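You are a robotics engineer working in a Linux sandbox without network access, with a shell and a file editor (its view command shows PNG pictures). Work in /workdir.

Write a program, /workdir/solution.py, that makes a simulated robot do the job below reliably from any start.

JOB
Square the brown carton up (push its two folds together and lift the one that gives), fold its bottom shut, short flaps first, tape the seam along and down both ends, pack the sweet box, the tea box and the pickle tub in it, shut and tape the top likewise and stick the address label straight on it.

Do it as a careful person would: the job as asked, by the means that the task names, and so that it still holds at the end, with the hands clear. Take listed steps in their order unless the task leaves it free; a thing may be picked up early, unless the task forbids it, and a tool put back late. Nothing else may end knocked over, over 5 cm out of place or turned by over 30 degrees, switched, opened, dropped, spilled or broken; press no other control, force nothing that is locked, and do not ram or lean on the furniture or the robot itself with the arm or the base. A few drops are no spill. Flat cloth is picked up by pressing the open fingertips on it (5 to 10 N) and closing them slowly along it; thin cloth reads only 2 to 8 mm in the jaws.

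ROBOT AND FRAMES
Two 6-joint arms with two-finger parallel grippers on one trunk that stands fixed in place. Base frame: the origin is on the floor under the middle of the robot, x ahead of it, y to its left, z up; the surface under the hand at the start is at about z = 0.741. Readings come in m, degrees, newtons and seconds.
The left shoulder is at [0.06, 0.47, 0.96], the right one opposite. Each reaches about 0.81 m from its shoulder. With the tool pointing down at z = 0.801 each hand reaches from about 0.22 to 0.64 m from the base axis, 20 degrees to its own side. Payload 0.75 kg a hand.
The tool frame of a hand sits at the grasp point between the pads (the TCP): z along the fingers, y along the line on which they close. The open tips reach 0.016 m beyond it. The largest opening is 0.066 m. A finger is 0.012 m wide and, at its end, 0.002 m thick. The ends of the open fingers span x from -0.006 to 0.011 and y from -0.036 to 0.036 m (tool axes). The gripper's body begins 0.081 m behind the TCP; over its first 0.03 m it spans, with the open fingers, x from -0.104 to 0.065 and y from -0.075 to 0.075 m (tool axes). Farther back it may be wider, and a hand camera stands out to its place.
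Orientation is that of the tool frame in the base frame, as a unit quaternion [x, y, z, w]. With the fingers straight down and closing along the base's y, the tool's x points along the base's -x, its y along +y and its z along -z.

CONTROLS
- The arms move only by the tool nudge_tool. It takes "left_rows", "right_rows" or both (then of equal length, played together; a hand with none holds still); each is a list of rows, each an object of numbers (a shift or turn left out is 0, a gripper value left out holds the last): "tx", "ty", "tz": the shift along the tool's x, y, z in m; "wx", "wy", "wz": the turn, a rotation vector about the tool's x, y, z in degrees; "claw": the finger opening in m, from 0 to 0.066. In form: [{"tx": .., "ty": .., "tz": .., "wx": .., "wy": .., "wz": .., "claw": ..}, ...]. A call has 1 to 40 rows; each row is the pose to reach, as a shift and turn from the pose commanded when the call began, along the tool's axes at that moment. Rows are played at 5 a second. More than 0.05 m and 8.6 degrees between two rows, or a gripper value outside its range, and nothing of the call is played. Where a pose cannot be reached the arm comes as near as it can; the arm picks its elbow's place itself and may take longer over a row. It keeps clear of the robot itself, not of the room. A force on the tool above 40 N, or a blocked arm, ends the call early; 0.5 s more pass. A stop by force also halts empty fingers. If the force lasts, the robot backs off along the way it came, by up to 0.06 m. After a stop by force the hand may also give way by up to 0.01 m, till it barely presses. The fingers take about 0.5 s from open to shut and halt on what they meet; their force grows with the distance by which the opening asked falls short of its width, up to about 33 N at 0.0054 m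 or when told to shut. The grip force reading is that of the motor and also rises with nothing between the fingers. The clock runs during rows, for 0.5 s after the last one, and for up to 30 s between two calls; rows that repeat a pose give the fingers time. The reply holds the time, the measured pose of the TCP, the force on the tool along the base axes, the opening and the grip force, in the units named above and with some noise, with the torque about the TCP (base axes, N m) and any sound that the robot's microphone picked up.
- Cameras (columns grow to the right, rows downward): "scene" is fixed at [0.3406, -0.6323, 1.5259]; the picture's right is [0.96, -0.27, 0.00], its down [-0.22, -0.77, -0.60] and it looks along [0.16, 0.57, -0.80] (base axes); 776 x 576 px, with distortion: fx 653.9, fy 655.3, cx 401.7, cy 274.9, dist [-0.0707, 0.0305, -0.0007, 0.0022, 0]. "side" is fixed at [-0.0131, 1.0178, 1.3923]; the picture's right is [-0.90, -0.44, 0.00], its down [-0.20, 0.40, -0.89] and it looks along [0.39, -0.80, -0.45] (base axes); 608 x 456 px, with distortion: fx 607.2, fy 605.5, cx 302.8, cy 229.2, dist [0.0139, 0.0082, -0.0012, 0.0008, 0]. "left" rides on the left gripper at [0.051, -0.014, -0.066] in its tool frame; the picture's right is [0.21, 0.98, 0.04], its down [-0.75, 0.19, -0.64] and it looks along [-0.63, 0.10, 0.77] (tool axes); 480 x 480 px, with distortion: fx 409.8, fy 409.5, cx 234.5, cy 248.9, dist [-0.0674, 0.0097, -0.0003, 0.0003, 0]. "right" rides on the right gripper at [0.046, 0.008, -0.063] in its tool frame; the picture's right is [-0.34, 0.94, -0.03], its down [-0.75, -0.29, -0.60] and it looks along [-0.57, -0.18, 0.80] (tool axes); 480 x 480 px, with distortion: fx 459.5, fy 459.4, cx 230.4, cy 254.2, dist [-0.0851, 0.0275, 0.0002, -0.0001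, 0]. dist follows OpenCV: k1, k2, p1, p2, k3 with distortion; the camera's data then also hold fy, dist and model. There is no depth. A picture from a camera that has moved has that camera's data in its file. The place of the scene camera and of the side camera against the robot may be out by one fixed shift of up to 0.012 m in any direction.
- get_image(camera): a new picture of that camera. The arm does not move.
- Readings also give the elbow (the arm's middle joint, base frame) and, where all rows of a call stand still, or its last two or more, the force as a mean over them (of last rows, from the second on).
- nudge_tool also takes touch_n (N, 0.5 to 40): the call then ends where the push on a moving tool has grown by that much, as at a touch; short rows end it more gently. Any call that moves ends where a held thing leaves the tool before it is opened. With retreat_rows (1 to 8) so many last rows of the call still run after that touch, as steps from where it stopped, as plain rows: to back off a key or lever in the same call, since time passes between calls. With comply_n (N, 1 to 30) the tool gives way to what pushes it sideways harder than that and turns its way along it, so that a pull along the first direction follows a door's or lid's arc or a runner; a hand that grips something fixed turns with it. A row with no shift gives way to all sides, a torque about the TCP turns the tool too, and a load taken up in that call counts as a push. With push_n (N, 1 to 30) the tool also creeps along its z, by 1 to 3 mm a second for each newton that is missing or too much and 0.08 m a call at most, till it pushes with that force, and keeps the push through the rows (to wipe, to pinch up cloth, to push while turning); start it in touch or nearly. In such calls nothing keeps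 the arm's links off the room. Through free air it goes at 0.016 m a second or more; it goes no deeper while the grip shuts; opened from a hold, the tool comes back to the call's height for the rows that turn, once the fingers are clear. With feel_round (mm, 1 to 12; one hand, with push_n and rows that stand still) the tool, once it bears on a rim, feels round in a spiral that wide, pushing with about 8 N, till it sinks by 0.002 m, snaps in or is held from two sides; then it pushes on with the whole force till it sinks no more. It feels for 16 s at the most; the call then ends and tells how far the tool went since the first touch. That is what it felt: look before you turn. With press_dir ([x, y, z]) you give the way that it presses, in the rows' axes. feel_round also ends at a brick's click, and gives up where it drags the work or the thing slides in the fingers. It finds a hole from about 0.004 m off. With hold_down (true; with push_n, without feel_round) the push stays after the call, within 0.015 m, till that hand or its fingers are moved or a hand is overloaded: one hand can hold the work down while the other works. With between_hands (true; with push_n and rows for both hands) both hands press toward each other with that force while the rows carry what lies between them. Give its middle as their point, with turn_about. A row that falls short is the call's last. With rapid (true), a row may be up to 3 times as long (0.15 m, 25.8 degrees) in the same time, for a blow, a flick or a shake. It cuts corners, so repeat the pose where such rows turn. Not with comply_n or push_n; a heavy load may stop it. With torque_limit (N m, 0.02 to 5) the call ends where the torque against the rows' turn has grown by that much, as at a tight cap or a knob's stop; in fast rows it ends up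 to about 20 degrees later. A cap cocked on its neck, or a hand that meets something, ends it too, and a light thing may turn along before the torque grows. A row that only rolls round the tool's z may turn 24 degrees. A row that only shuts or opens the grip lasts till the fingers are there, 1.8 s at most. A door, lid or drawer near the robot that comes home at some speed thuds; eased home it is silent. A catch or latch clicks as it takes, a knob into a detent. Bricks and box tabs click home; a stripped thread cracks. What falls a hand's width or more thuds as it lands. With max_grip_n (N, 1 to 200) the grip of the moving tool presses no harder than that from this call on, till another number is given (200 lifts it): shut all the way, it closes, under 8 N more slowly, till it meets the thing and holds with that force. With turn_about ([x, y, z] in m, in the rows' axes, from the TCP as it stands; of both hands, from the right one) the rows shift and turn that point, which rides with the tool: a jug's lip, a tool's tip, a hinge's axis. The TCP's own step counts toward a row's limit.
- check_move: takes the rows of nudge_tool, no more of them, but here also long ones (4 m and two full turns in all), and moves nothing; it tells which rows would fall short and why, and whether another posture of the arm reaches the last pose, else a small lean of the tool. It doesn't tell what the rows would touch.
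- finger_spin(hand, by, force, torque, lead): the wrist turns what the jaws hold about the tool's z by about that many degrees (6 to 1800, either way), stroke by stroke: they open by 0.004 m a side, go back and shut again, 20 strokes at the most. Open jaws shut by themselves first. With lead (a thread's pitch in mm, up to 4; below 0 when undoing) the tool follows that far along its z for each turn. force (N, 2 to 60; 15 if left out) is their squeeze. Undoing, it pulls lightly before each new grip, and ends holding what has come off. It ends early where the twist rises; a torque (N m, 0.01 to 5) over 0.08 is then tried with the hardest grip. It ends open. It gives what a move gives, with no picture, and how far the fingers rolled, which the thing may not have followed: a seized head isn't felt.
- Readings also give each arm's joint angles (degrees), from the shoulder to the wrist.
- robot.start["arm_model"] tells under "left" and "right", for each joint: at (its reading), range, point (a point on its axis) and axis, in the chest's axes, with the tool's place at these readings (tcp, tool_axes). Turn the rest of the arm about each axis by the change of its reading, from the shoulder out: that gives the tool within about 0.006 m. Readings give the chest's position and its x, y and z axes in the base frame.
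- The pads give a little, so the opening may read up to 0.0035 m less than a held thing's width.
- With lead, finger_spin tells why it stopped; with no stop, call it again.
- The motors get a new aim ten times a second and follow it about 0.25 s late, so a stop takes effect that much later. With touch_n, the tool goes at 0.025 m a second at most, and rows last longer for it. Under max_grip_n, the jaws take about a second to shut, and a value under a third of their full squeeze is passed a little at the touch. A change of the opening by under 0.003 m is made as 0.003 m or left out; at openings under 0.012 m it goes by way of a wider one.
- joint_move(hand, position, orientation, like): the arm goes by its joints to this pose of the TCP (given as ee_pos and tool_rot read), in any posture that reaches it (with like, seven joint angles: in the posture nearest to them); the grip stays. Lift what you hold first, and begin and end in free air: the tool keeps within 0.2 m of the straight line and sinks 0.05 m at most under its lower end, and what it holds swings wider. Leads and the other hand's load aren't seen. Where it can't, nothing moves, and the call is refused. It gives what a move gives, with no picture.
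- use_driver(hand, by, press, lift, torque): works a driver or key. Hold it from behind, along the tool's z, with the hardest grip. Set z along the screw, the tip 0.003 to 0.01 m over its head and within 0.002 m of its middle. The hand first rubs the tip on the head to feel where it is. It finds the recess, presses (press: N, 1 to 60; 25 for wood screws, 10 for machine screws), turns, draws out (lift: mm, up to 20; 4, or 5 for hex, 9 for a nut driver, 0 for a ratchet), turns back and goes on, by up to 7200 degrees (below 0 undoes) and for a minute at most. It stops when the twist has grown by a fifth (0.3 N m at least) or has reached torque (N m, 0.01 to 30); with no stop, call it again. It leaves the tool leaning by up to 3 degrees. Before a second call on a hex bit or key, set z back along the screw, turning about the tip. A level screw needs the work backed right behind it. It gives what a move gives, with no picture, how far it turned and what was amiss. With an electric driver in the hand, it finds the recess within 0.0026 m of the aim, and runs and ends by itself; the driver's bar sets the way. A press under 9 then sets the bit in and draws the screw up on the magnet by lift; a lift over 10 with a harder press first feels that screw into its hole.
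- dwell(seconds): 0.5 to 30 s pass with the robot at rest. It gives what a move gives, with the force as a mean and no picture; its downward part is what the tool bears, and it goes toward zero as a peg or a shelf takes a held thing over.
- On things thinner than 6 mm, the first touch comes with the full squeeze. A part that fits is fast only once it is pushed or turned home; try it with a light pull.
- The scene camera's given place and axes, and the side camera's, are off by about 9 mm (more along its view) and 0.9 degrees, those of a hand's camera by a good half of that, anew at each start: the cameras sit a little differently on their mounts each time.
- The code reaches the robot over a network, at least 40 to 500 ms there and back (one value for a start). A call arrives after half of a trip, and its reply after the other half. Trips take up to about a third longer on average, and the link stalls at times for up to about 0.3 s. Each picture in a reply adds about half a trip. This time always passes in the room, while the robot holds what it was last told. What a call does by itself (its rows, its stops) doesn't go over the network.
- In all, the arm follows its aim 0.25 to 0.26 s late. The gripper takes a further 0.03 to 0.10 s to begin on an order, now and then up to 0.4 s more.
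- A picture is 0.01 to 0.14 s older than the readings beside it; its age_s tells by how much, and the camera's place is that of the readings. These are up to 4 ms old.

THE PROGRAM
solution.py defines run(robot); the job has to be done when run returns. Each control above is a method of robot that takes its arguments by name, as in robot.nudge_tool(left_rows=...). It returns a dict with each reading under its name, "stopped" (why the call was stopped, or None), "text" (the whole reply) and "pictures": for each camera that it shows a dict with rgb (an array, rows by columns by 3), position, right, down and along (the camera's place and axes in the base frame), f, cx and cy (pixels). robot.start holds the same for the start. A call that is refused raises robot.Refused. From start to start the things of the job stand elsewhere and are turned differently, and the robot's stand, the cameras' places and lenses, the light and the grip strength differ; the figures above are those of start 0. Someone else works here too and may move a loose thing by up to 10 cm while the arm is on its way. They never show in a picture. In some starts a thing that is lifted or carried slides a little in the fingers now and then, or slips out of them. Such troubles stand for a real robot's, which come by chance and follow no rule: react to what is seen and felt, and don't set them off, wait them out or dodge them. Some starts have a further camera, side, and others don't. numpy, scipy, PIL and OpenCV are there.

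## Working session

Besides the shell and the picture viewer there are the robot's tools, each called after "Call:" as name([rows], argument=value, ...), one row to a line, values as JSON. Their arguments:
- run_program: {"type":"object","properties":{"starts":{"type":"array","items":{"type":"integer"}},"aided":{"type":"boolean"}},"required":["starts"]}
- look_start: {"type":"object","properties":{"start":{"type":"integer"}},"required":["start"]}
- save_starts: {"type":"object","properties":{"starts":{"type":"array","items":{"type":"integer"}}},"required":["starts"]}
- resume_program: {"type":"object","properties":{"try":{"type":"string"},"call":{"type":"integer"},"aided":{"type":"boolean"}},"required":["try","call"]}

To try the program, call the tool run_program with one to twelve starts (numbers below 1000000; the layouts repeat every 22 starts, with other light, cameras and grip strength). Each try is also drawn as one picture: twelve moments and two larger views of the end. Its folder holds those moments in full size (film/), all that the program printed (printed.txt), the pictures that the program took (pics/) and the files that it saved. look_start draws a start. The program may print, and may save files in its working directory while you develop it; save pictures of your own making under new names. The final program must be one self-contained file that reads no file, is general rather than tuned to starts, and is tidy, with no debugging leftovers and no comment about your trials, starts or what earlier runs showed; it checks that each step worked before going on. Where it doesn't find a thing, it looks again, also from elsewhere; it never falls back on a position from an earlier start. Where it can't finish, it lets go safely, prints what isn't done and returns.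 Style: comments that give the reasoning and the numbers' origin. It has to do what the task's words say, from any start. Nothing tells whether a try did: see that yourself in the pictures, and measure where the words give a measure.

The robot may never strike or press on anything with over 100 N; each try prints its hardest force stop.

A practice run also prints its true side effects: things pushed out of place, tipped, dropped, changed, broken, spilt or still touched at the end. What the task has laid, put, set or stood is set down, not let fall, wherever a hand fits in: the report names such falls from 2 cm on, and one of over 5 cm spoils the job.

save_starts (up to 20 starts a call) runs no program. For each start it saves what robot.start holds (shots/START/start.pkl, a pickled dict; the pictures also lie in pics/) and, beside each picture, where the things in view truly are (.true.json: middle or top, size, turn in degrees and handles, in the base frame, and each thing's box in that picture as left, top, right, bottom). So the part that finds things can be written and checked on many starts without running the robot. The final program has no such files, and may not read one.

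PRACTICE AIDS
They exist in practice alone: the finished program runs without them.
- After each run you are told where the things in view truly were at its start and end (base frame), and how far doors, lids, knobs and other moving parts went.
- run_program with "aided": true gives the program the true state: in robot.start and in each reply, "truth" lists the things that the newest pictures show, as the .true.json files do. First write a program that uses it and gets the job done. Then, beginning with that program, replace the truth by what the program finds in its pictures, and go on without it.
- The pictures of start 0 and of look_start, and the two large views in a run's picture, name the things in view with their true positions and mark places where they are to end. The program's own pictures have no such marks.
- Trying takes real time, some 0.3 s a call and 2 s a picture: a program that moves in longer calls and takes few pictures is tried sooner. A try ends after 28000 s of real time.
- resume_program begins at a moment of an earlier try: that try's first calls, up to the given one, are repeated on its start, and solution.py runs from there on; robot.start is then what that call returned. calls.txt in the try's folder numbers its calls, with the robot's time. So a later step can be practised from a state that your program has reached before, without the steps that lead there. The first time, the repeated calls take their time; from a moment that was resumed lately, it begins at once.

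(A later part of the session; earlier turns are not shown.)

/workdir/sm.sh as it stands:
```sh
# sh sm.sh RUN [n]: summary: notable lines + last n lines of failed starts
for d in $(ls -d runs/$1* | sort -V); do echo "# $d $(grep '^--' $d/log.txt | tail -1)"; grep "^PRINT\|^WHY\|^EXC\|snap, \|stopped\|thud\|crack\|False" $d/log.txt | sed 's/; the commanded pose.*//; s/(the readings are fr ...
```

Call:
run_program(starts=[316,338,360,337,340,350,330,331,332,335,345,333], aided=true)

```text
start 316: the program ran to its end; ended at 1578 s after 915 calls; force stops 0; side effects: none; picture: runs/097_start316/film.png
truly, at the start (base frame, m): brown carton middle [0.351, -0.248, 0.743], turned -106.0 degrees; sweet box middle [0.34, 0.116, 0.759], turned 96.0 degrees; brown carton inside top [0.308, -0.235, 0.82], turned -106.0 degrees; tea box middle [0.413, 0.008, 0.761], turned 146.0 degrees; pickle tub middle [0.288, -0.042, 0.764], turned -104.0 degrees; address label middle [0.539, -0.07, 0.817], turned -96.0 degrees; brown carton left bottom flap middle [0.278, -0.195, 0.75], turned to 0.0 degrees (shut 90.0, open 0.0); leaflet middle [0.577, -0.415, 0.874], turned -99.0 degrees; brown carton back top flap middle [0.395, -0.416, 0.752], turned to 0.0 degrees (shut 90.0, open 0.0); brown carton back wall middle [0.31, -0.392, 0.752], turned to 178.0 degrees (shut 90.0, open 0.0); brown carton right top flap middle [0.383, -0.444, 0.746], turned to -0.0 degrees (shut 90.0, open 0.0); brown carton front bottom flap middle [0.266, -0.223, 0.743], turned to 0.0 degrees (shut 90.0, open 0.0); brown carton left wall middle [0.359, -0.219, 0.75], turned to 2.0 degrees (shut 90.0, open 0.0); brown carton right wall middle [0.301, -0.421, 0.746], turned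 to 2.0 degrees (shut 90.0, open 0.0); brown carton back bottom flap middle [0.224, -0.367, 0.752], turned to 0.0 degrees (shut 90.0, open 0.0); brown carton right bottom flap middle [0.22, -0.397, 0.746], turned to -0.0 degrees (shut 90.0, open 0.0)
truly, at the end (base frame, m): brown carton middle [0.286, -0.158, 0.794], turned 135.0 degrees; sweet box middle [0.381, -0.161, 0.766], turned -135.0 degrees; tea box middle [0.266, -0.074, 0.768], turned -131.0 degrees; pickle tub middle [0.317, -0.127, 0.768], turned -139.0 degrees; address label middle [0.362, -0.084, 0.846], turned -135.0 degrees; leaflet middle [0.577, -0.415, 0.874], turned -99.0 degrees; brown carton left top flap middle [0.388, -0.153, 0.841], turned to 90.0 degrees (shut 90.0, open 0.0); brown carton front top flap middle [0.313, -0.131, 0.844], turned to 90.2 degrees (shut 90.0, open 0.0)
truly, parts that move: brown carton left bottom flap turns from 90 (shut) to 0 (open) degrees: 0 at the start, -0.1 to 115.8 on the way, 89.7 at the end; brown carton back top flap turns from 90 (shut) to 0 (open) degrees: 0 at the start, -86.5 to 91.3 on the way, 90.3 at the end; brown carton back wall turns from 90 (shut) to 0 (open) degrees: 178 at the start, 45 to 178 on the way, 90.2 at the end; brown carton right top flap turns from 90 (shut) to 0 (open) degrees: -0 at the start, -0.4 to 116.4 on the way, 90 at the end; brown carton front bottom flap turns from 90 (shut) to 0 (open) degrees: 0 at the start, -0.9 to 90.4 on the way, 90 at the end; brown carton left wall turns from 90 (shut) to 0 (open) degrees: 2 at the start, 2 to 135 on the way, 89.8 at the end; brown carton right wall turns from 90 (shut) to 0 (open) degrees: 2 at the start, 2 to 135 on the way, 89.8 at the end; brown carton back bottom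 flap turns from 90 (shut) to 0 (open) degrees: 0 at the start, -1.9 to 90.6 on the way, 90 at the end

start 338: the program ran to its end; ended at 1424 s after 722 calls; force stops 0; side effects: none; picture: runs/097_start338/film.png
truly, at the start (base frame, m): brown carton middle [0.351, -0.248, 0.743], turned -106.0 degrees; sweet box middle [0.34, 0.116, 0.759], turned 96.0 degrees; brown carton inside top [0.308, -0.235, 0.82], turned -106.0 degrees; tea box middle [0.413, 0.008, 0.761], turned 146.0 degrees; pickle tub middle [0.288, -0.042, 0.764], turned -104.0 degrees; address label middle [0.539, -0.07, 0.817], turned -96.0 degrees; leaflet middle [0.577, -0.415, 0.874], turned -99.0 degrees; brown carton back top flap middle [0.395, -0.416, 0.752], turned to 0.0 degrees (shut 90.0, open 0.0); brown carton right top flap middle [0.383, -0.444, 0.746], turned to -0.0 degrees (shut 90.0, open 0.0); brown carton back wall middle [0.31, -0.392, 0.752], turned to 178.0 degrees (shut 90.0, open 0.0); brown carton front top flap middle [0.436, -0.272, 0.743], turned to 0.0 degrees (shut 90.0, open 0.0); brown carton left top flap middle [0.441, -0.242, 0.75], turned to 0.0 degrees (shut 90.0, open 0.0); brown carton right wall middle [0.301, -0.421, 0.746], turned to 2.0 degrees (shut 90.0, open 0.0); brown carton left bottom flap middle [0.278, -0.195, 0.75], turned to 0.0 degrees (shut 90.0, open 0.0); brown carton left wall middle [0.359, -0.219, 0.75], turned to 2.0 degrees (shut 90.0, open 0.0); brown carton front bottom flap middle [0.266, -0.223, 0.743], turned to 0.0 degrees (shut 90.0, open 0.0)
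truly, at the end (base frame, m): brown carton middle [0.272, -0.2, 0.794], turned 129.0 degrees; sweet box middle [0.366, -0.21, 0.766], turned -138.0 degrees; brown carton inside top [0.332, -0.152, 0.749], turned 129.0 degrees; tea box middle [0.261, -0.116, 0.768], turned 39.0 degrees; pickle tub middle [0.307, -0.171, 0.768], turned -167.0 degrees; address label middle [0.357, -0.134, 0.846], turned -140.0 degrees; brown carton left top flap middle [0.375, -0.205, 0.841], turned to 90.0 degrees (shut 90.0, open 0.0); brown carton front top flap middle [0.302, -0.176, 0.844], turned to 90.2 degrees (shut 90.0, open 0.0); leaflet middle [0.579, -0.415, 0.874], turned -99.0 degrees; brown carton left wall middle [0.399, -0.234, 0.794], turned to 89.8 degrees (shut 90.0, open 0.0)
truly, parts that move: brown carton back top flap turns from 90 (shut) to 0 (open) degrees: 0 at the start, -84 to 91.1 on the way, 90.3 at the end; brown carton right top flap turns from 90 (shut) to 0 (open) degrees: -0 at the start, -1.3 to 116.6 on the way, 90 at the end; brown carton back wall turns from 90 (shut) to 0 (open) degrees: 178 at the start, 45 to 178 on the way, 90.2 at the end; brown carton front top flap turns from 90 (shut) to 0 (open) degrees: 0 at the start, -90.5 to 90.4 on the way, 90.2 at the end; brown carton left top flap turns from 90 (shut) to 0 (open) degrees: 0 at the start, -0.3 to 103.8 on the way, 90 at the end; brown carton right wall turns from 90 (shut) to 0 (open) degrees: 2 at the start, 2 to 135 on the way, 89.8 at the end; brown carton left bottom flap turns from 90 (shut) to 0 (open) degrees: 0 at the start, -0.7 to 115.8 on the way, 89.7 at the end; brown carton left wall turns from 90 (shut) to 0 (open) degrees: 2 at the start, 2 to 135 on the way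, 89.8 at the end

start 360: the program ran to its end; ended at 1008 s after 535 calls; force stops 1, the hardest at 43 N; side effects: none; picture: runs/097_start360/film.png
truly, at the start (base frame, m): brown carton middle [0.351, -0.248, 0.743], turned -106.0 degrees; sweet box middle [0.34, 0.116, 0.759], turned 96.0 degrees; brown carton inside top [0.308, -0.235, 0.82], turned -106.0 degrees; tea box middle [0.413, 0.008, 0.761], turned 146.0 degrees; pickle tub middle [0.288, -0.042, 0.764], turned -104.0 degrees; address label middle [0.539, -0.07, 0.817], turned -96.0 degrees; brown carton back wall middle [0.31, -0.392, 0.752], turned to 178.0 degrees (shut 90.0, open 0.0); brown carton back top flap middle [0.395, -0.416, 0.752], turned to 0.0 degrees (shut 90.0, open 0.0); brown carton back bottom flap middle [0.224, -0.367, 0.752], turned to 0.0 degrees (shut 90.0, open 0.0); brown carton left wall middle [0.359, -0.219, 0.75], turned to 2.0 degrees (shut 90.0, open 0.0); brown carton front top flap middle [0.436, -0.272, 0.743], turned to 0.0 degrees (shut 90.0, open 0.0); brown carton left top flap middle [0.441, -0.242, 0.75], turned to 0.0 degrees (shut 90.0, open 0.0); brown carton front bottom flap middle [0.266, -0.223, 0.743], turned to 0.0 degrees (shut 90.0, open 0.0); brown carton left bottom flap middle [0.278, -0.195, 0.75], turned to 0.0 degrees (shut 90.0, open 0.0); leaflet middle [0.577, -0.415, 0.874], turned -99.0 degrees; label feeder middle [0.565, -0.073, 0.779], turned -96.0 degrees
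truly, at the end (base frame, m): brown carton middle [0.43, -0.14, 0.868], turned 60.0 degrees; sweet box middle [0.336, 0.368, 0.759], turned 50.0 degrees; brown carton inside top [0.364, -0.102, 0.912], turned 60.0 degrees; tea box middle [0.379, 0.512, 0.761], turned -138.0 degrees; pickle tub middle [0.528, 0.527, 0.764], turned 9.0 degrees; address label middle [0.539, -0.07, 0.817], turned -96.0 degrees; brown carton left bottom flap middle [0.343, -0.163, 0.953], turned to 0.7 degrees (shut 90.0, open 0.0); brown carton front bottom flap middle [0.43, -0.14, 0.957], turned to -0.1 degrees (shut 90.0, open 0.0); brown carton left wall middle [0.343, -0.163, 0.868], turned to 55.1 degrees (shut 90.0, open 0.0); leaflet middle [0.577, -0.415, 0.874], turned -99.0 degrees
truly, parts that move: brown carton back wall turns from 90 (shut) to 0 (open) degrees: 178 at the start, 45 to 178 on the way, 124.9 at the end; brown carton back top flap turns from 90 (shut) to 0 (open) degrees: 0 at the start, -0.6 to 10.7 on the way, 0.9 at the end; brown carton back bottom flap turns from 90 (shut) to 0 (open) degrees: 0 at the start, -6 to 1.6 on the way, -1.2 at the end; brown carton left wall turns from 90 (shut) to 0 (open) degrees: 2 at the start, 2 to 135 on the way, 55.1 at the end; brown carton front top flap turns from 90 (shut) to 0 (open) degrees: 0 at the start, -4.7 to 0.5 on the way, -0.8 at the end; brown carton left top flap turns from 90 (shut) to 0 (open) degrees: 0 at the start, -1 to 0.2 on the way, -1 at the end; brown carton front bottom flap turns from 90 (shut) to 0 (open) degrees: 0 at the start, -0.3 to 0.5 on the way, -0.1 at the end; brown carton left bottom flap turns from 90 (shut) to 0 (open) degrees: 0 at the start, 0 to 1.6 on the way, 0.7 at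 the end

start 337: the program ran to its end; ended at 1123 s after 681 calls; force stops 0; side effects: none; picture: runs/097_start337/film.png
truly, at the start (base frame, m): brown carton middle [0.36, -0.242, 0.747], turned -69.0 degrees; sweet box middle [0.501, -0.094, 0.763], turned 16.0 degrees; brown carton inside top [0.318, -0.257, 0.823], turned -69.0 degrees; tea box middle [0.351, 0.102, 0.765], turned -169.0 degrees; pickle tub middle [0.323, 0.022, 0.767], turned -96.0 degrees; address label middle [0.506, 0.092, 0.82], turned -59.0 degrees; brown carton back wall middle [0.414, -0.382, 0.756], turned to 178.0 degrees (shut 90.0, open 0.0); brown carton right wall middle [0.424, -0.41, 0.749], turned to 2.0 degrees (shut 90.0, open 0.0); brown carton back top flap middle [0.497, -0.35, 0.756], turned to 0.0 degrees (shut 90.0, open 0.0); brown carton back bottom flap middle [0.331, -0.413, 0.756], turned to 0.0 degrees (shut 90.0, open 0.0); brown carton right top flap middle [0.504, -0.379, 0.749], turned to -0.0 degrees (shut 90.0, open 0.0); brown carton right bottom flap middle [0.345, -0.44, 0.749], turned to -0.0 degrees (shut 90.0, open 0.0); label feeder middle [0.529, 0.106, 0.782], turned -59.0 degrees; brown carton left wall middle [0.349, -0.213, 0.753], turned to 2.0 degrees (shut 90.0, open 0.0); brown carton front top flap middle [0.443, -0.21, 0.747], turned to 0.0 degrees (shut 90.0, open 0.0); brown carton front bottom flap middle [0.277, -0.273, 0.747], turned to 0.0 degrees (shut 90.0, open 0.0)
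truly, at the end (base frame, m): brown carton middle [0.373, -0.154, 0.797], turned 161.0 degrees; sweet box middle [0.456, -0.114, 0.771], turned 77.0 degrees; brown carton inside top [0.398, -0.081, 0.753], turned 161.0 degrees; tea box middle [0.313, -0.081, 0.773], turned -106.0 degrees; pickle tub middle [0.384, -0.116, 0.77], turned -115.0 degrees; address label middle [0.413, -0.051, 0.85], turned -107.0 degrees; roti cloth middle [0.437, 0.401, 0.764], its own corners [[0.441, 0.444, 0.746], [0.469, 0.381, 0.746], [0.377, 0.33, 0.748], [0.395, 0.445, 0.776]], 17% lying open; red tape gun middle [0.447, -0.597, 0.774], turned 12.0 degrees
truly, parts that move: brown carton back wall turns from 90 (shut) to 0 (open) degrees: 178 at the start, 45 to 178 on the way, 92.1 at the end; brown carton right wall turns from 90 (shut) to 0 (open) degrees: 2 at the start, 2 to 135 on the way, 87.9 at the end; brown carton back top flap turns from 90 (shut) to 0 (open) degrees: 0 at the start, -90.2 to 90.8 on the way, 90.3 at the end; brown carton back bottom flap turns from 90 (shut) to 0 (open) degrees: 0 at the start, -19.8 to 90.8 on the way, 90 at the end; brown carton right top flap turns from 90 (shut) to 0 (open) degrees: -0 at the start, -0 to 115.3 on the way, 90 at the end; brown carton right bottom flap turns from 90 (shut) to 0 (open) degrees: -0 at the start, -0 to 102 on the way, 89.7 at the end; brown carton left wall turns from 90 (shut) to 0 (open) degrees: 2 at the start, 2 to 135 on the way, 87.9 at the end; brown carton front top flap turns from 90 (shut) to 0 (open) degrees: 0 at the start, -85.9 to 90.4 on the way, 90.2 at the end

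start 340: the program ran to its end; ended at 1202 s after 648 calls; force stops 0; side effects: none; picture: runs/097_start340/film.png
truly, at the start (base frame, m): brown carton middle [0.44, -0.124, 0.75], turned -70.0 degrees; sweet box middle [0.347, 0.195, 0.767], turned 82.0 degrees; brown carton inside top [0.398, -0.139, 0.826], turned -70.0 degrees; tea box middle [0.506, 0.201, 0.769], turned -98.0 degrees; pickle tub middle [0.495, 0.109, 0.769], turned -91.0 degrees; address label middle [0.652, 0.166, 0.823], turned -78.0 degrees; brown carton left bottom flap middle [0.35, -0.125, 0.756], turned to 0.0 degrees (shut 90.0, open 0.0); brown carton front bottom flap middle [0.356, -0.154, 0.75], turned to 0.0 degrees (shut 90.0, open 0.0); brown carton left wall middle [0.43, -0.096, 0.756], turned to 2.0 degrees (shut 90.0, open 0.0); brown carton left top flap middle [0.51, -0.067, 0.756], turned to 0.0 degrees (shut 90.0, open 0.0); brown carton back bottom flap middle [0.407, -0.295, 0.759], turned to 0.0 degrees (shut 90.0, open 0.0); brown carton front top flap middle [0.524, -0.094, 0.75], turned to 0.0 degrees (shut 90.0, open 0.0); brown carton back wall middle [0.491, -0.265, 0.759], turned to 178.0 degrees (shut 90.0, open 0.0); brown carton right bottom flap middle [0.421, -0.322, 0.752], turned to -0.0 degrees (shut 90.0, open 0.0); brown carton right wall middle [0.501, -0.293, 0.752], turned to 2.0 degrees (shut 90.0, open 0.0)
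truly, at the end (base frame, m): brown carton middle [0.412, -0.108, 0.8], turned 146.0 degrees; sweet box middle [0.501, -0.099, 0.774], turned 58.0 degrees; brown carton inside top [0.455, -0.045, 0.756], turned 146.0 degrees; tea box middle [0.375, -0.02, 0.776], turned -122.0 degrees; pickle tub middle [0.434, -0.072, 0.773], turned 161.0 degrees; address label middle [0.476, -0.018, 0.853], turned -123.0 degrees; roti cloth middle [0.454, 0.511, 0.767], its own corners [[0.451, 0.555, 0.749], [0.489, 0.497, 0.749], [0.406, 0.432, 0.751], [0.406, 0.549, 0.779]], 17% lying open
truly, parts that move: brown carton left bottom flap turns from 90 (shut) to 0 (open) degrees: 0 at the start, -0.2 to 116.3 on the way, 89.7 at the end; brown carton front bottom flap turns from 90 (shut) to 0 (open) degrees: 0 at the start, -1.5 to 90.3 on the way, 90 at the end; brown carton left wall turns from 90 (shut) to 0 (open) degrees: 2 at the start, 2 to 135 on the way, 87.5 at the end; brown carton left top flap turns from 90 (shut) to 0 (open) degrees: 0 at the start, -1.4 to 105.5 on the way, 90 at the end; brown carton back bottom flap turns from 90 (shut) to 0 (open) degrees: 0 at the start, -13.6 to 90.3 on the way, 90 at the end; brown carton front top flap turns from 90 (shut) to 0 (open) degrees: 0 at the start, -91.3 to 90.4 on the way, 90.2 at the end; brown carton back wall turns from 90 (shut) to 0 (open) degrees: 178 at the start, 45 to 178 on the way, 92.5 at the end; brown carton right bottom flap turns from 90 (shut) to 0 (open) degrees: -0 at the start, -0 to 109.8 on the way, 89.7 at the end

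start 350: the program ran to its end; ended at 1182 s after 636 calls; force stops 0; side effects: none; picture: runs/097_start350/film.png
truly, at the start (base frame, m): brown carton middle [0.361, -0.283, 0.733], turned -121.0 degrees; sweet box middle [0.32, -0.027, 0.748], turned 55.0 degrees; brown carton inside top [0.323, -0.26, 0.809], turned -121.0 degrees; tea box middle [0.398, -0.07, 0.75], turned -12.0 degrees; pickle tub middle [0.434, 0.127, 0.751], turned -97.0 degrees; address label middle [0.55, -0.024, 0.806], turned -84.0 degrees; brown carton front top flap middle [0.437, -0.329, 0.733], turned to 0.0 degrees (shut 90.0, open 0.0); brown carton back top flap middle [0.359, -0.457, 0.742], turned to 0.0 degrees (shut 90.0, open 0.0); brown carton left top flap middle [0.449, -0.301, 0.739], turned to 0.0 degrees (shut 90.0, open 0.0); brown carton back wall middle [0.283, -0.411, 0.742], turned to 178.0 degrees (shut 90.0, open 0.0); brown carton left wall middle [0.376, -0.257, 0.739], turned to 2.0 degrees (shut 90.0, open 0.0); brown carton right top flap middle [0.34, -0.481, 0.735], turned to -0.0 degrees (shut 90.0, open 0.0); brown carton right wall middle [0.268, -0.437, 0.735], turned to 2.0 degrees (shut 90.0, open 0.0); brown carton left bottom flap middle [0.304, -0.213, 0.739], turned to 0.0 degrees (shut 90.0, open 0.0); brown carton front bottom flap middle [0.285, -0.237, 0.733], turned to 0.0 degrees (shut 90.0, open 0.0); brown carton back bottom flap middle [0.207, -0.365, 0.742], turned to 0.0 degrees (shut 90.0, open 0.0)
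truly, at the end (base frame, m): brown carton middle [0.325, -0.185, 0.783], turned 138.0 degrees; sweet box middle [0.423, -0.177, 0.755], turned 49.0 degrees; tea box middle [0.306, -0.102, 0.757], turned -131.0 degrees; pickle tub middle [0.359, -0.148, 0.754], turned 154.0 degrees; address label middle [0.399, -0.107, 0.836], turned -132.0 degrees; brown carton front top flap middle [0.35, -0.157, 0.834], turned to 90.2 degrees (shut 90.0, open 0.0); brown carton left top flap middle [0.425, -0.174, 0.83], turned to 90.0 degrees (shut 90.0, open 0.0)
truly, parts that move: brown carton front top flap turns from 90 (shut) to 0 (open) degrees: 0 at the start, -89.1 to 90.4 on the way, 90.2 at the end; brown carton back top flap turns from 90 (shut) to 0 (open) degrees: 0 at the start, -87.3 to 90.9 on the way, 90.3 at the end; brown carton left top flap turns from 90 (shut) to 0 (open) degrees: 0 at the start, -1.4 to 104.8 on the way, 90 at the end; brown carton back wall turns from 90 (shut) to 0 (open) degrees: 178 at the start, 45 to 178 on the way, 91.6 at the end; brown carton left wall turns from 90 (shut) to 0 (open) degrees: 2 at the start, 2 to 135 on the way, 88.4 at the end; brown carton right top flap turns from 90 (shut) to 0 (open) degrees: -0 at the start, -0.3 to 116.3 on the way, 90 at the end; brown carton right wall turns from 90 (shut) to 0 (open) degrees: 2 at the start, 2 to 135 on the way, 88.4 at the end; brown carton left bottom flap turns from 90 (shut) to 0 (open) degrees: 0 at the start, -1.2 to 117.1 on the way, 89.7 at the end

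start 330: the program ran to its end; ended at 1116 s after 612 calls; force stops 0; side effects: none; picture: runs/097_start330/film.png
truly, at the start (base frame, m): brown carton middle [0.477, -0.1, 0.743], turned -93.0 degrees; sweet box middle [0.367, 0.255, 0.76], turned -28.0 degrees; brown carton inside top [0.432, -0.098, 0.82], turned -93.0 degrees; tea box middle [0.37, 0.083, 0.762], turned 177.0 degrees; pickle tub middle [0.48, 0.294, 0.761], turned -135.0 degrees; address label middle [0.605, 0.148, 0.816], turned -93.0 degrees; brown carton left bottom flap middle [0.394, -0.066, 0.75], turned to 0.0 degrees (shut 90.0, open 0.0); brown carton front bottom flap middle [0.388, -0.096, 0.743], turned to 0.0 degrees (shut 90.0, open 0.0); brown carton left wall middle [0.478, -0.07, 0.75], turned to 2.0 degrees (shut 90.0, open 0.0); brown carton back bottom flap middle [0.38, -0.245, 0.752], turned to 0.0 degrees (shut 90.0, open 0.0); brown carton right bottom flap middle [0.383, -0.276, 0.746], turned to -0.0 degrees (shut 90.0, open 0.0); brown carton back wall middle [0.469, -0.25, 0.752], turned to 178.0 degrees (shut 90.0, open 0.0); brown carton left top flap middle [0.563, -0.075, 0.75], turned to 0.0 degrees (shut 90.0, open 0.0); brown carton front top flap middle [0.566, -0.105, 0.743], turned to 0.0 degrees (shut 90.0, open 0.0); brown carton back top flap middle [0.558, -0.255, 0.752], turned to 0.0 degrees (shut 90.0, open 0.0); label feeder middle [0.631, 0.147, 0.779], turned -93.0 degrees
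truly, at the end (base frame, m): brown carton middle [0.4, -0.105, 0.794], turned 156.0 degrees; sweet box middle [0.489, -0.08, 0.767], turned -114.0 degrees; brown carton inside top [0.431, -0.035, 0.749], turned 156.0 degrees; tea box middle [0.355, -0.03, 0.769], turned -110.0 degrees; pickle tub middle [0.424, -0.056, 0.765], turned -173.0 degrees; address label middle [0.446, -0.006, 0.846], turned -113.0 degrees; red tape gun middle [0.481, -0.497, 0.77], turned 22.0 degrees
truly, parts that move: brown carton left bottom flap turns from 90 (shut) to 0 (open) degrees: 0 at the start, -0.6 to 116.5 on the way, 89.7 at the end; brown carton front bottom flap turns from 90 (shut) to 0 (open) degrees: 0 at the start, -1.6 to 90.4 on the way, 90 at the end; brown carton left wall turns from 90 (shut) to 0 (open) degrees: 2 at the start, 2 to 135 on the way, 88.9 at the end; brown carton back bottom flap turns from 90 (shut) to 0 (open) degrees: 0 at the start, -14.1 to 90.9 on the way, 90 at the end; brown carton right bottom flap turns from 90 (shut) to 0 (open) degrees: -0 at the start, -0 to 103.6 on the way, 89.7 at the end; brown carton back wall turns from 90 (shut) to 0 (open) degrees: 178 at the start, 45 to 178 on the way, 91.1 at the end; brown carton left top flap turns from 90 (shut) to 0 (open) degrees: 0 at the start, -1.4 to 105.6 on the way, 90 at the end; brown carton front top flap turns from 90 (shut) to 0 (open) degrees: 0 at the start, -90.1 to 90.4 on the way, 90.2 at the end

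start 331: the program ran to its end; ended at 1134 s after 598 calls; force stops 0; side effects: none; picture: runs/097_start331/film.png
truly, at the start (base frame, m): brown carton middle [0.397, -0.095, 0.746], turned -72.0 degrees; sweet box middle [0.304, 0.261, 0.762], turned -81.0 degrees; brown carton inside top [0.354, -0.108, 0.823], turned -72.0 degrees; tea box middle [0.324, 0.076, 0.764], turned 108.0 degrees; pickle tub middle [0.422, 0.242, 0.765], turned -98.0 degrees; address label middle [0.512, 0.143, 0.82], turned -92.0 degrees; brown carton left bottom flap middle [0.307, -0.092, 0.753], turned to 0.0 degrees (shut 90.0, open 0.0); brown carton front bottom flap middle [0.312, -0.122, 0.746], turned to 0.0 degrees (shut 90.0, open 0.0); brown carton left wall middle [0.388, -0.066, 0.753], turned to 2.0 degrees (shut 90.0, open 0.0); brown carton back bottom flap middle [0.357, -0.265, 0.756], turned to 0.0 degrees (shut 90.0, open 0.0); brown carton back wall middle [0.442, -0.238, 0.756], turned to 178.0 degrees (shut 90.0, open 0.0); brown carton left top flap middle [0.469, -0.04, 0.753], turned to 0.0 degrees (shut 90.0, open 0.0); label feeder middle [0.538, 0.142, 0.782], turned -92.0 degrees; brown carton front top flap middle [0.482, -0.068, 0.746], turned to 0.0 degrees (shut 90.0, open 0.0); brown carton right bottom flap middle [0.37, -0.292, 0.749], turned to -0.0 degrees (shut 90.0, open 0.0); brown carton right wall middle [0.451, -0.267, 0.749], turned to 2.0 degrees (shut 90.0, open 0.0)
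truly, at the end (base frame, m): brown carton middle [0.364, -0.116, 0.797], turned 153.0 degrees; sweet box middle [0.453, -0.088, 0.769], turned -114.0 degrees; brown carton inside top [0.399, -0.047, 0.752], turned 153.0 degrees; tea box middle [0.321, -0.034, 0.771], turned 65.0 degrees; pickle tub middle [0.378, -0.084, 0.768], turned -122.0 degrees; address label middle [0.415, -0.02, 0.85], turned -116.0 degrees; roti cloth middle [0.35, 0.481, 0.763], its own corners [[0.352, 0.525, 0.745], [0.383, 0.463, 0.745], [0.294, 0.407, 0.747], [0.306, 0.524, 0.775]], 17% lying open
truly, parts that move: brown carton left bottom flap turns from 90 (shut) to 0 (open) degrees: 0 at the start, -0.4 to 116.5 on the way, 89.7 at the end; brown carton front bottom flap turns from 90 (shut) to 0 (open) degrees: 0 at the start, -1.1 to 90.4 on the way, 90 at the end; brown carton left wall turns from 90 (shut) to 0 (open) degrees: 2 at the start, 2 to 135 on the way, 87.5 at the end; brown carton back bottom flap turns from 90 (shut) to 0 (open) degrees: 0 at the start, -20.1 to 90.5 on the way, 90 at the end; brown carton back wall turns from 90 (shut) to 0 (open) degrees: 178 at the start, 45 to 178 on the way, 92.5 at the end; brown carton left top flap turns from 90 (shut) to 0 (open) degrees: 0 at the start, -1.5 to 102.4 on the way, 90 at the end; brown carton front top flap turns from 90 (shut) to 0 (open) degrees: 0 at the start, -85.7 to 90.4 on the way, 90.2 at the end; brown carton right bottom flap turns from 90 (shut) to 0 (open) degrees: -0 at the start, -0 to 101.6 on the way, 89.7 at the end

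start 332: the program ran to its end; ended at 1448 s after 872 calls; force stops 0; side effects: none; picture: runs/097_start332/film.png
truly, at the start (base frame, m): brown carton middle [0.401, -0.193, 0.748], turned -75.0 degrees; sweet box middle [0.331, -0.009, 0.765], turned 146.0 degrees; brown carton inside top [0.358, -0.204, 0.824], turned -75.0 degrees; tea box middle [0.418, 0.049, 0.767], turned -93.0 degrees; pickle tub middle [0.377, 0.201, 0.766], turned 176.0 degrees; address label middle [0.532, 0.028, 0.821], turned -98.0 degrees; brown carton back wall middle [0.439, -0.338, 0.757], turned to 178.0 degrees (shut 90.0, open 0.0); brown carton back bottom flap middle [0.353, -0.36, 0.757], turned to 0.0 degrees (shut 90.0, open 0.0); brown carton right wall middle [0.447, -0.367, 0.75], turned to 2.0 degrees (shut 90.0, open 0.0); brown carton right bottom flap middle [0.365, -0.388, 0.75], turned to -0.0 degrees (shut 90.0, open 0.0); brown carton back top flap middle [0.525, -0.315, 0.757], turned to 0.0 degrees (shut 90.0, open 0.0); brown carton right top flap middle [0.529, -0.345, 0.75], turned to -0.0 degrees (shut 90.0, open 0.0); brown carton front bottom flap middle [0.315, -0.215, 0.748], turned to 0.0 degrees (shut 90.0, open 0.0); brown carton left wall middle [0.394, -0.164, 0.754], turned to 2.0 degrees (shut 90.0, open 0.0); brown carton left bottom flap middle [0.311, -0.185, 0.754], turned to 0.0 degrees (shut 90.0, open 0.0); brown carton front top flap middle [0.487, -0.17, 0.748], turned to 0.0 degrees (shut 90.0, open 0.0)
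truly, at the end (base frame, m): brown carton middle [0.351, -0.177, 0.872], turned -26.0 degrees; sweet box middle [0.55, 0.205, 0.765], turned 117.0 degrees; brown carton inside top [0.385, -0.108, 0.917], turned -26.0 degrees; tea box middle [0.605, 0.458, 0.767], turned -1.0 degrees; pickle tub middle [0.377, 0.206, 0.766], turned 175.0 degrees; address label middle [0.532, 0.028, 0.821], turned -98.0 degrees; brown carton front bottom flap middle [0.368, -0.142, 0.923], turned to 90.3 degrees (shut 90.0, open 0.0); brown carton right bottom flap middle [0.45, -0.138, 0.919], turned to 90.0 degrees (shut 90.0, open 0.0); roti cloth middle [0.431, 0.421, 0.765], its own corners [[0.432, 0.465, 0.747], [0.464, 0.404, 0.747], [0.376, 0.346, 0.749], [0.386, 0.463, 0.777]], 17% lying open; brown carton left bottom flap middle [0.325, -0.08, 0.919], turned to 90.0 degrees (shut 90.0, open 0.0); brown carton right wall middle [0.484, -0.155, 0.872], turned to 87.6 degrees (shut 90.0, open 0.0)
truly, parts that move: brown carton back wall turns from 90 (shut) to 0 (open) degrees: 178 at the start, 45 to 178 on the way, 92.4 at the end; brown carton back bottom flap turns from 90 (shut) to 0 (open) degrees: 0 at the start, -21.3 to 90.7 on the way, 90.3 at the end; brown carton right wall turns from 90 (shut) to 0 (open) degrees: 2 at the start, 2 to 135 on the way, 87.6 at the end; brown carton right bottom flap turns from 90 (shut) to 0 (open) degrees: -0 at the start, -0 to 102.1 on the way, 90 at the end; brown carton back top flap turns from 90 (shut) to 0 (open) degrees: 0 at the start, -4.5 to 2.8 on the way, -1.7 at the end; brown carton right top flap turns from 90 (shut) to 0 (open) degrees: -0 at the start, -0 to 1.8 on the way, 1.2 at the end; brown carton front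 bottom flap turns from 90 (shut) to 0 (open) degrees: 0 at the start, -1 to 90.4 on the way, 90.3 at the end; brown carton left wall turns from 90 (shut) to 0 (open) degrees: 2 at the start, 2 to 135 on the way, 87.6 at the end

start 335: the program ran to its end; ended at 1240 s after 617 calls; force stops 0; side effects: none; picture: runs/097_start335/film.png
truly, at the start (base frame, m): brown carton middle [0.46, -0.073, 0.741], turned -63.0 degrees; sweet box middle [0.355, 0.15, 0.758], turned 68.0 degrees; brown carton inside top [0.42, -0.093, 0.818], turned -63.0 degrees; tea box middle [0.459, 0.303, 0.76], turned 101.0 degrees; pickle tub middle [0.37, 0.286, 0.76], turned 48.0 degrees; address label middle [0.635, 0.13, 0.815], turned -61.0 degrees; brown carton left bottom flap middle [0.371, -0.085, 0.748], turned to 0.0 degrees (shut 90.0, open 0.0); brown carton front bottom flap middle [0.381, -0.113, 0.741], turned to 0.0 degrees (shut 90.0, open 0.0); brown carton left wall middle [0.446, -0.046, 0.748], turned to 2.0 degrees (shut 90.0, open 0.0); label feeder middle [0.658, 0.143, 0.777], turned -61.0 degrees; brown carton left top flap middle [0.522, -0.007, 0.748], turned to 0.0 degrees (shut 90.0, open 0.0); brown carton back bottom flap middle [0.449, -0.247, 0.75], turned to 0.0 degrees (shut 90.0, open 0.0); brown carton front top flap middle [0.539, -0.032, 0.741], turned to 0.0 degrees (shut 90.0, open 0.0); brown carton right bottom flap middle [0.467, -0.272, 0.744], turned to -0.0 degrees (shut 90.0, open 0.0); brown carton back wall middle [0.528, -0.206, 0.75], turned to 178.0 degrees (shut 90.0, open 0.0); brown carton right wall middle [0.542, -0.233, 0.744], turned to 2.0 degrees (shut 90.0, open 0.0)
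truly, at the end (base frame, m): brown carton middle [0.382, -0.11, 0.792], turned 156.0 degrees; sweet box middle [0.468, -0.087, 0.765], turned 66.0 degrees; brown carton inside top [0.414, -0.04, 0.747], turned 156.0 degrees; tea box middle [0.331, -0.029, 0.768], turned -113.0 degrees; pickle tub middle [0.398, -0.073, 0.763], turned 35.0 degrees; address label middle [0.431, -0.01, 0.845], turned -112.0 degrees
truly, parts that move: brown carton left bottom flap turns from 90 (shut) to 0 (open) degrees: 0 at the start, -0.6 to 116.4 on the way, 89.7 at the end; brown carton front bottom flap turns from 90 (shut) to 0 (open) degrees: 0 at the start, -1.2 to 90.3 on the way, 90 at the end; brown carton left wall turns from 90 (shut) to 0 (open) degrees: 2 at the start, 2 to 135 on the way, 88 at the end; brown carton left top flap turns from 90 (shut) to 0 (open) degrees: 0 at the start, -1.5 to 105.9 on the way, 90 at the end; brown carton back bottom flap turns from 90 (shut) to 0 (open) degrees: 0 at the start, -23.2 to 90.4 on the way, 90 at the end; brown carton front top flap turns from 90 (shut) to 0 (open) degrees: 0 at the start, -87.4 to 90.4 on the way, 90.2 at the end; brown carton right bottom flap turns from 90 (shut) to 0 (open) degrees: -0 at the start, -0 to 103.7 on the way, 89.7 at the end; brown carton back wall turns from 90 (shut) to 0 (open) degrees: 178 at the start, 45 to 178 on the way, 92 at the end

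start 345: the program ran to its end; ended at 1055 s after 636 calls; force stops 0; side effects: none; picture: runs/097_start345/film.png
truly, at the start (base frame, m): brown carton middle [0.351, -0.146, 0.735], turned -84.0 degrees; sweet box middle [0.375, 0.042, 0.752], turned -143.0 degrees; brown carton inside top [0.307, -0.15, 0.811], turned -84.0 degrees; tea box middle [0.327, 0.159, 0.754], turned -35.0 degrees; pickle tub middle [0.533, 0.236, 0.754], turned 150.0 degrees; address label middle [0.486, 0.125, 0.808], turned -105.0 degrees; label feeder middle [0.511, 0.119, 0.77], turned -105.0 degrees; brown carton left wall middle [0.348, -0.116, 0.741], turned to 2.0 degrees (shut 90.0, open 0.0); brown carton back wall middle [0.367, -0.295, 0.744], turned to 178.0 degrees (shut 90.0, open 0.0); brown carton left top flap middle [0.433, -0.107, 0.741], turned to 0.0 degrees (shut 90.0, open 0.0); brown carton front top flap middle [0.44, -0.136, 0.735], turned to 0.0 degrees (shut 90.0, open 0.0); brown carton back top flap middle [0.455, -0.286, 0.744], turned to 0.0 degrees (shut 90.0, open 0.0); brown carton left bottom flap middle [0.264, -0.124, 0.741], turned to 0.0 degrees (shut 90.0, open 0.0); brown carton front bottom flap middle [0.263, -0.155, 0.735], turned to 0.0 degrees (shut 90.0, open 0.0); brown carton back bottom flap middle [0.278, -0.304, 0.744], turned to 0.0 degrees (shut 90.0, open 0.0); brown carton right top flap middle [0.454, -0.316, 0.737], turned to -0.0 degrees (shut 90.0, open 0.0)
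truly, at the end (base frame, m): brown carton middle [0.369, -0.111, 0.785], turned 156.0 degrees; sweet box middle [0.461, -0.086, 0.759], turned -115.0 degrees; brown carton inside top [0.401, -0.041, 0.741], turned 156.0 degrees; tea box middle [0.325, -0.025, 0.761], turned -112.0 degrees; pickle tub middle [0.387, -0.073, 0.757], turned 120.0 degrees; address label middle [0.416, -0.014, 0.838], turned -113.0 degrees; red tape gun middle [0.45, -0.477, 0.762], turned 25.0 degrees
truly, parts that move: brown carton left wall turns from 90 (shut) to 0 (open) degrees: 2 at the start, 2 to 135 on the way, 88.8 at the end; brown carton back wall turns from 90 (shut) to 0 (open) degrees: 178 at the start, 45 to 178 on the way, 91.2 at the end; brown carton left top flap turns from 90 (shut) to 0 (open) degrees: 0 at the start, -1.5 to 105.4 on the way, 90 at the end; brown carton front top flap turns from 90 (shut) to 0 (open) degrees: 0 at the start, -87.1 to 90.4 on the way, 90.2 at the end; brown carton back top flap turns from 90 (shut) to 0 (open) degrees: 0 at the start, -88.6 to 90.4 on the way, 90.3 at the end; brown carton left bottom flap turns from 90 (shut) to 0 (open) degrees: 0 at the start, 0 to 116.2 on the way, 89.7 at the end; brown carton front bottom flap turns from 90 (shut) to 0 (open) degrees: 0 at the start, -1.5 to 90.4 on the way, 90 at the end; brown carton back bottom flap turns from 90 (shut) to 0 (open) degrees: 0 at the start, -23.8 to 90.7 on the way, 90 at the end

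start 333: the program ran to its end; ended at 1142 s after 659 calls; force stops 0; side effects: none; picture: runs/097_start333/film.png
truly, at the start (base frame, m): brown carton middle [0.405, -0.103, 0.749], turned -92.0 degrees; sweet box middle [0.532, 0.273, 0.765], turned 119.0 degrees; brown carton inside top [0.36, -0.101, 0.825], turned -92.0 degrees; tea box middle [0.41, 0.282, 0.767], turned 162.0 degrees; pickle tub middle [0.332, 0.081, 0.769], turned -4.0 degrees; address label middle [0.646, 0.107, 0.822], turned -111.0 degrees; brown carton left bottom flap middle [0.321, -0.069, 0.755], turned to 0.0 degrees (shut 90.0, open 0.0); brown carton front bottom flap middle [0.316, -0.099, 0.749], turned to 0.0 degrees (shut 90.0, open 0.0); brown carton left wall middle [0.406, -0.072, 0.755], turned to 2.0 degrees (shut 90.0, open 0.0); brown carton back bottom flap middle [0.31, -0.249, 0.758], turned to 0.0 degrees (shut 90.0, open 0.0); brown carton back wall middle [0.399, -0.252, 0.758], turned to 178.0 degrees (shut 90.0, open 0.0); brown carton left top flap middle [0.491, -0.076, 0.755], turned to 0.0 degrees (shut 90.0, open 0.0); brown carton front top flap middle [0.493, -0.106, 0.749], turned to 0.0 degrees (shut 90.0, open 0.0); brown carton right bottom flap middle [0.313, -0.279, 0.751], turned to -0.0 degrees (shut 90.0, open 0.0); brown carton right wall middle [0.397, -0.283, 0.751], turned to 2.0 degrees (shut 90.0, open 0.0); brown carton back top flap middle [0.487, -0.256, 0.758], turned to 0.0 degrees (shut 90.0, open 0.0)
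truly, at the end (base frame, m): brown carton middle [0.371, -0.111, 0.799], turned 155.0 degrees; sweet box middle [0.46, -0.083, 0.772], turned 69.0 degrees; brown carton inside top [0.403, -0.042, 0.755], turned 155.0 degrees; tea box middle [0.325, -0.035, 0.774], turned 67.0 degrees; pickle tub middle [0.388, -0.077, 0.772], turned -34.0 degrees; address label middle [0.419, -0.013, 0.852], turned -115.0 degrees; red tape gun middle [0.439, -0.45, 0.776], turned 22.0 degrees
truly, parts that move: brown carton left bottom flap turns from 90 (shut) to 0 (open) degrees: 0 at the start, -0.6 to 116.3 on the way, 89.7 at the end; brown carton front bottom flap turns from 90 (shut) to 0 (open) degrees: 0 at the start, -3 to 90.4 on the way, 90 at the end; brown carton left wall turns from 90 (shut) to 0 (open) degrees: 2 at the start, 2 to 135 on the way, 89.2 at the end; brown carton back bottom flap turns from 90 (shut) to 0 (open) degrees: 0 at the start, -23.7 to 90.9 on the way, 90 at the end; brown carton back wall turns from 90 (shut) to 0 (open) degrees: 178 at the start, 45 to 178 on the way, 90.8 at the end; brown carton left top flap turns from 90 (shut) to 0 (open) degrees: 0 at the start, -3.7 to 104.5 on the way, 90 at the end; brown carton front top flap turns from 90 (shut) to 0 (open) degrees: 0 at the start, -88.6 to 90.4 on the way, 90.2 at the end; brown carton right bottom flap turns from 90 (shut) to 0 (open) degrees: -0 at the start, -0 to 104 on the way, 89.7 at the end
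```

```bash
cd /workdir && sh sm.sh 097 220 | grep -v "snap, rip\|^share" | head -150
```

```text
# runs/097_start316 -- tidying up
PRINT 401 Trouble with taping the bottom: a move was stopped: out of reach | tape>persist>lay_strip>persist>return_gun>put_back ['self.body.move(arm, away)']
PRINT 478 Trouble with taping the bottom: a move was stopped: out of reach | tape>persist>lay_strip>persist>return_gun>put_back ['self.body.move(arm, away)']
PRINT 821 the tape is not cut | end_strip ["raise Failed('the tape is not cut')"]
# runs/097_start330 -- tidying up
# runs/097_start331 -- tidying up
# runs/097_start332 -- turning the carton over
WHY the right arm finds no room for its move
WHY right opt3 f0 gap -0.012 to other at 36/42 p=[362,79,910]
PRINT 813 Trouble with turning the carton over: the right arm finds no room for its move | turn_over ['plans = {arm: body.begin(turning(bench.carton, goal, arm.hand)) for ar']
WHY the right arm finds no room for its move
WHY right opt4 f0 gap -0.009 to other at 36/42 p=[363,80,910]
PRINT 830 Trouble with turning the carton over: the right arm finds no room for its move | turn_over ['plans = {arm: body.begin(turning(bench.carton, goal, arm.hand)) for ar']
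WHY the right arm finds no room for its move
WHY right opt4 f0 gap -0.009 to other at 36/42 p=[363,80,910]
PRINT 848 Trouble with turning the carton over: the right arm finds no room for its move | turn_over ['plans = {arm: body.begin(turning(bench.carton, goal, arm.hand)) for ar']
WHY the right arm finds no room for its move
WHY right opt4 f0 gap -0.009 to other at 36/42 p=[363,80,910]
PRINT 865 Trouble with turning the carton over: the right arm finds no room for its move | turn_over ['plans = {arm: body.begin(turning(bench.carton, goal, arm.hand)) for ar']
EXC gave up
# runs/097_start333 -- tidying up
PRINT 193 Trouble with squaring it up: the first short flap does not stay in | square ["raise Failed('the first short flap does not stay in')"]
# runs/097_start335 -- tidying up
TEXT 409 ['stopped in row 5 (left hand): the held thing left the tool
PRINT 409 the pickle tub slipped out of the hand; trying again | put_in>take ['body.move(arm, [over, above])']
# runs/097_start337 -- tidying up
# runs/097_start338 -- tidying up
# runs/097_start340 -- tidying up
# runs/097_start345 -- tidying up
# runs/097_start350 -- tidying up
# runs/097_start360 -- shutting the bottom
PRINT 282 Trouble with squaring it up: the first short flap does not stay in | square ["raise Failed('the first short flap does not stay in')"]
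PRINT 330 Trouble with squaring it up: the first short flap does not stay in | square ["raise Failed('the first short flap does not stay in')"]
PRINT 377 Trouble with squaring it up: the first short flap does not stay in | square ["raise Failed('the first short flap does not stay in')"]
TEXT 451 ['stopped in row 4 (right hand): the force on the tool passed its limit at 43 N 
PRINT 451 Trouble with shutting the bottom: a move was stopped: stopped in row 4 (right hand): the force on the tool passed its limit at 43 N  | shut>shut_short>sink ['self.body.move(arm, lifted(arm.aim, np.clip(height -
PRINT 485 Trouble with shutting the bottom: the carton is not to be seen as it should be | look_again ['bench.watch(arms, .03, corners=(90, 90) if carton.upper == TOP else (1']
PRINT 509 Trouble with shutting the bottom: the carton is not to be seen as it should be | look_again ['bench.watch(arms, .03, corners=(90, 90) if carton.upper == TOP else (1']
PRINT 533 Trouble with shutting the bottom: the carton is not to be seen as it should be | look_again ['bench.watch(arms, .03, corners=(90, 90) if carton.upper == TOP else (1']
EXC gave up
```

```bash
cd /workdir && sed -n '/planning where/,+1p;/-- squaring it up/,$p' runs/097_start360/log.txt | cut -c1-200 | head -50; echo; sed -n '/-- squaring it up/,/-- shutting/p' runs/097_start333/log.txt | cut -c1-200
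```

```text
-- planning where to work
bottom [340,-60,-18] bend [380,-40,-65] flat [360,-160,-87] fill [360,20,-10] top [342,-113,-44]
-- squaring it up
track #231 v3 1s share 0.48 moved [14,21,3] -3 corner 13 flaps [] | ERR [2,0,2] -1.0 true corner 13 tilt 0 flaps []
track #252 v2 1s share 0.62 moved [4,6,2] -0 corner 76 flaps [] | ERR [1,3,0] 0.3 true corner 78 tilt 0 flaps []
track #264 v2 0s share 0.53 moved [3,-6,0] -0 corner 91 flaps [1] | ERR [1,2,0] 0.7 true corner 93 tilt 0 flaps [2]
track #273 v2 1s share 0.52 moved [-1,-4,2] -0 corner 93 flaps [1] | ERR [2,2,2] 0.4 true corner 94 tilt 0 flaps [1]
track #282 v2 1s share 0.57 moved [-1,-5,0] 0 corner 93 flaps [1] | ERR [2,1,1] 0.5 true corner 95 tilt 0 flaps [1]
PRINT 282 Trouble with squaring it up: the first short flap does not stay in | square ["raise Failed('the first short flap does not stay in')"]
track #296 v3 7s share 0.59 moved [-1,4,0] -0 corner 90 flaps [0,-1,0,1] | ERR [1,0,2] -0.0 true corner 90 tilt 0 flaps [0,-1,-0,1]
track #312 v2 1s share 0.51 moved [3,-5,0] -0 corner 92 flaps [1] | ERR [2,2,4] 0.5 true corner 94 tilt 0 flaps [2]
track #321 v2 1s share 0.56 moved [-1,-6,-2] 0 corner 94 flaps [1] | ERR [2,2,2] 0.6 true corner 96 tilt 0 flaps [2]
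track #330 v2 1s share 0.56 moved [0,-5,-1] -0 corner 93 flaps [1] | ERR [2,2,1] 0.7 true corner 96 tilt 0 flaps [2]
PRINT 330 Trouble with squaring it up: the first short flap does not stay in | square ["raise Failed('the first short flap does not stay in')"]
track #344 v3 8s share 0.62 moved [-1,0,0] -0 corner 94 flaps [2,0,-1,1] | ERR [2,1,1] 0.1 true corner 95 tilt 0 flaps [0,-0,-0,1]
track #359 v2 0s share 0.61 moved [3,-8,-3] 0 corner 94 flaps [1] | ERR [2,1,2] 0.7 true corner 96 tilt 0 flaps [2]
track #368 v2 0s share 0.59 moved [1,-18,0] -1 corner 102 flaps [0] | ERR [2,1,1] 0.5 true corner 103 tilt 0 flaps [2]
track #377 v2 1s share 0.60 moved [-5,-5,0] 1 corner 95 flaps [1] | ERR [2,1,2] 0.6 true corner 97 tilt 0 flaps [1]
PRINT 377 Trouble with squaring it up: the first short flap does not stay in | square ["raise Failed('the first short flap does not stay in')"]
track #391 v3 7s share 0.62 moved [-1,6,0] -0 corner 91 flaps [3,0,0,1] | ERR [2,0,2] 0.1 true corner 92 tilt 0 flaps [0,-0,-0,1]
track #407 v2 1s share 0.30 | ERR [-5,28,5] 1.4 true corner 107 tilt 0 flaps [2]
track #411 v2 3s share 0.44 moved [1,-61,1] -0 corner 79 flaps [51] | ERR [-3,-32,5] 0.9 true corner 107 tilt 0 flaps [2]
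track #422 v3 1s share 0.31 moved [1,11,-2] 2 corner 79 flaps [46] | ERR [-2,-21,3] 0.6 true corner 99 tilt 0 flaps [2]
== CK s5 #422 t=663.3
-- setting it in place
== CK s6 #430 t=680.0
-- shutting the bottom
track #438 v3 1s share 0.61 moved [-3,5,2] -1 corner 88 flaps [48,-2,-1,1] | ERR [1,0,1] -0.1 true corner 87 tilt 0 flaps [2,-0,0,-0]
TEXT 451 ['stopped in row 4 (right hand): the force on the tool passed its limit at 43 N (the readings are from after the stop); the commanded pose is now the measured one']
PRINT 451 Trouble with shutting the bottom: a move was stopped: stopped in row 4 (right hand): the force on the tool passed its limit at 43 N  | shut>shut_short>sink ['self.body.move(arm, lifted(arm.a
track #471 v3 8s share 0.25 | ERR [-61,19,1] -78.1 true corner 55 tilt 0 flaps [1,1,-0,-1]
track #478 v3 53s share 0.23 | ERR [-61,19,0] -78.1 true corner 55 tilt 0 flaps [1,1,-0,-1]
track #485 v3 52s share 0.26 | ERR [-61,19,0] -78.0 true corner 55 tilt 0 flaps [1,1,-0,-1]
PRINT 485 Trouble with shutting the bottom: the carton is not to be seen as it should be | look_again ['bench.watch(arms, .03, corners=(90, 90) if carton.upper == TOP else (1']
track #494 v3 7s share 0.24 | ERR [-61,19,1] -78.1 true corner 55 tilt 0 flaps [1,1,-0,-1]
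track #502 v3 51s share 0.25 | ERR [-61,19,0] -78.1 true corner 55 tilt 0 flaps [1,1,-0,-1]
track #509 v3 50s share 0.29 | ERR [-61,19,0] -78.0 true corner 55 tilt 0 flaps [1,1,-0,-1]
PRINT 509 Trouble with shutting the bottom: the carton is not to be seen as it should be | look_again ['bench.watch(arms, .03, corners=(90, 90) if carton.upper == TOP else (1']
track #518 v3 7s share 0.25 | ERR [-61,19,1] -78.1 true corner 55 tilt 0 flaps [1,1,-0,-1]
track #526 v3 47s share 0.26 | ERR [-61,19,0] -78.1 true corner 55 tilt 0 flaps [1,1,-0,-1]
track #533 v3 48s share 0.23 | ERR [-61,19,0] -78.0 true corner 55 tilt 0 flaps [1,1,-0,-1]
PRINT 533 Trouble with shutting the bottom: the carton is not to be seen as it should be | look_again ['bench.watch(arms, .03, corners=(90, 90) if carton.upper == TOP else (1']
EXC gave up
real 2027

-- squaring it up
track #161 v2 5s share 0.51 moved [6,1,-7] -0 corner 81 flaps [] | ERR [3,-3,-8] -0.3 true corner 81 tilt 0 flaps []
track #173 v2 2s share 0.23 | ERR [-7,34,-8] 1.0 true corner 113 tilt 0 flaps [2]
track #177 v2 13s share 0.55 moved [33,-35,2] 13 corner 98 flaps [3] | ERR [27,-1,-6] 14.0 true corner 113 tilt 0 flaps [2]
track #185 v2 1s share 0.40 moved [-10,-1,0] -4 corner 97 flaps [3] | ERR [18,-2,-7] 9.7 true corner 106 tilt 0 flaps [1]
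track #193 v2 2s share 0.58 moved [-17,-4,3] -9 corner 102 flaps [3] | ERR [2,-1,-4] 0.6 true corner 104 tilt 0 flaps [2]
PRINT 193 Trouble with squaring it up: the first short flap does not stay in | square ["raise Failed('the first short flap does not stay in')"]
track #207 v3 21s share 0.63 moved [0,0,2] 1 corner 98 flaps [0,-7,2,1] | ERR [3,-2,-2] 0.1 true corner 98 tilt 0 flaps [-1,-4,1,2]
track #223 v2 0s share 0.36 moved [1,0,0] 1 corner 88 flaps [51] | ERR [1,0,1] 0.5 true corner 88 tilt 2 flaps [52]
track #234 v3 1s share 0.47 moved [3,0,-2] -0 corner 89 flaps [55] | ERR [2,1,3] 0.2 true corner 88 tilt 0 flaps [52]
== CK s5 #234 t=390.7
-- setting it in place
== CK s6 #242 t=407.9
-- shutting the bottom
```

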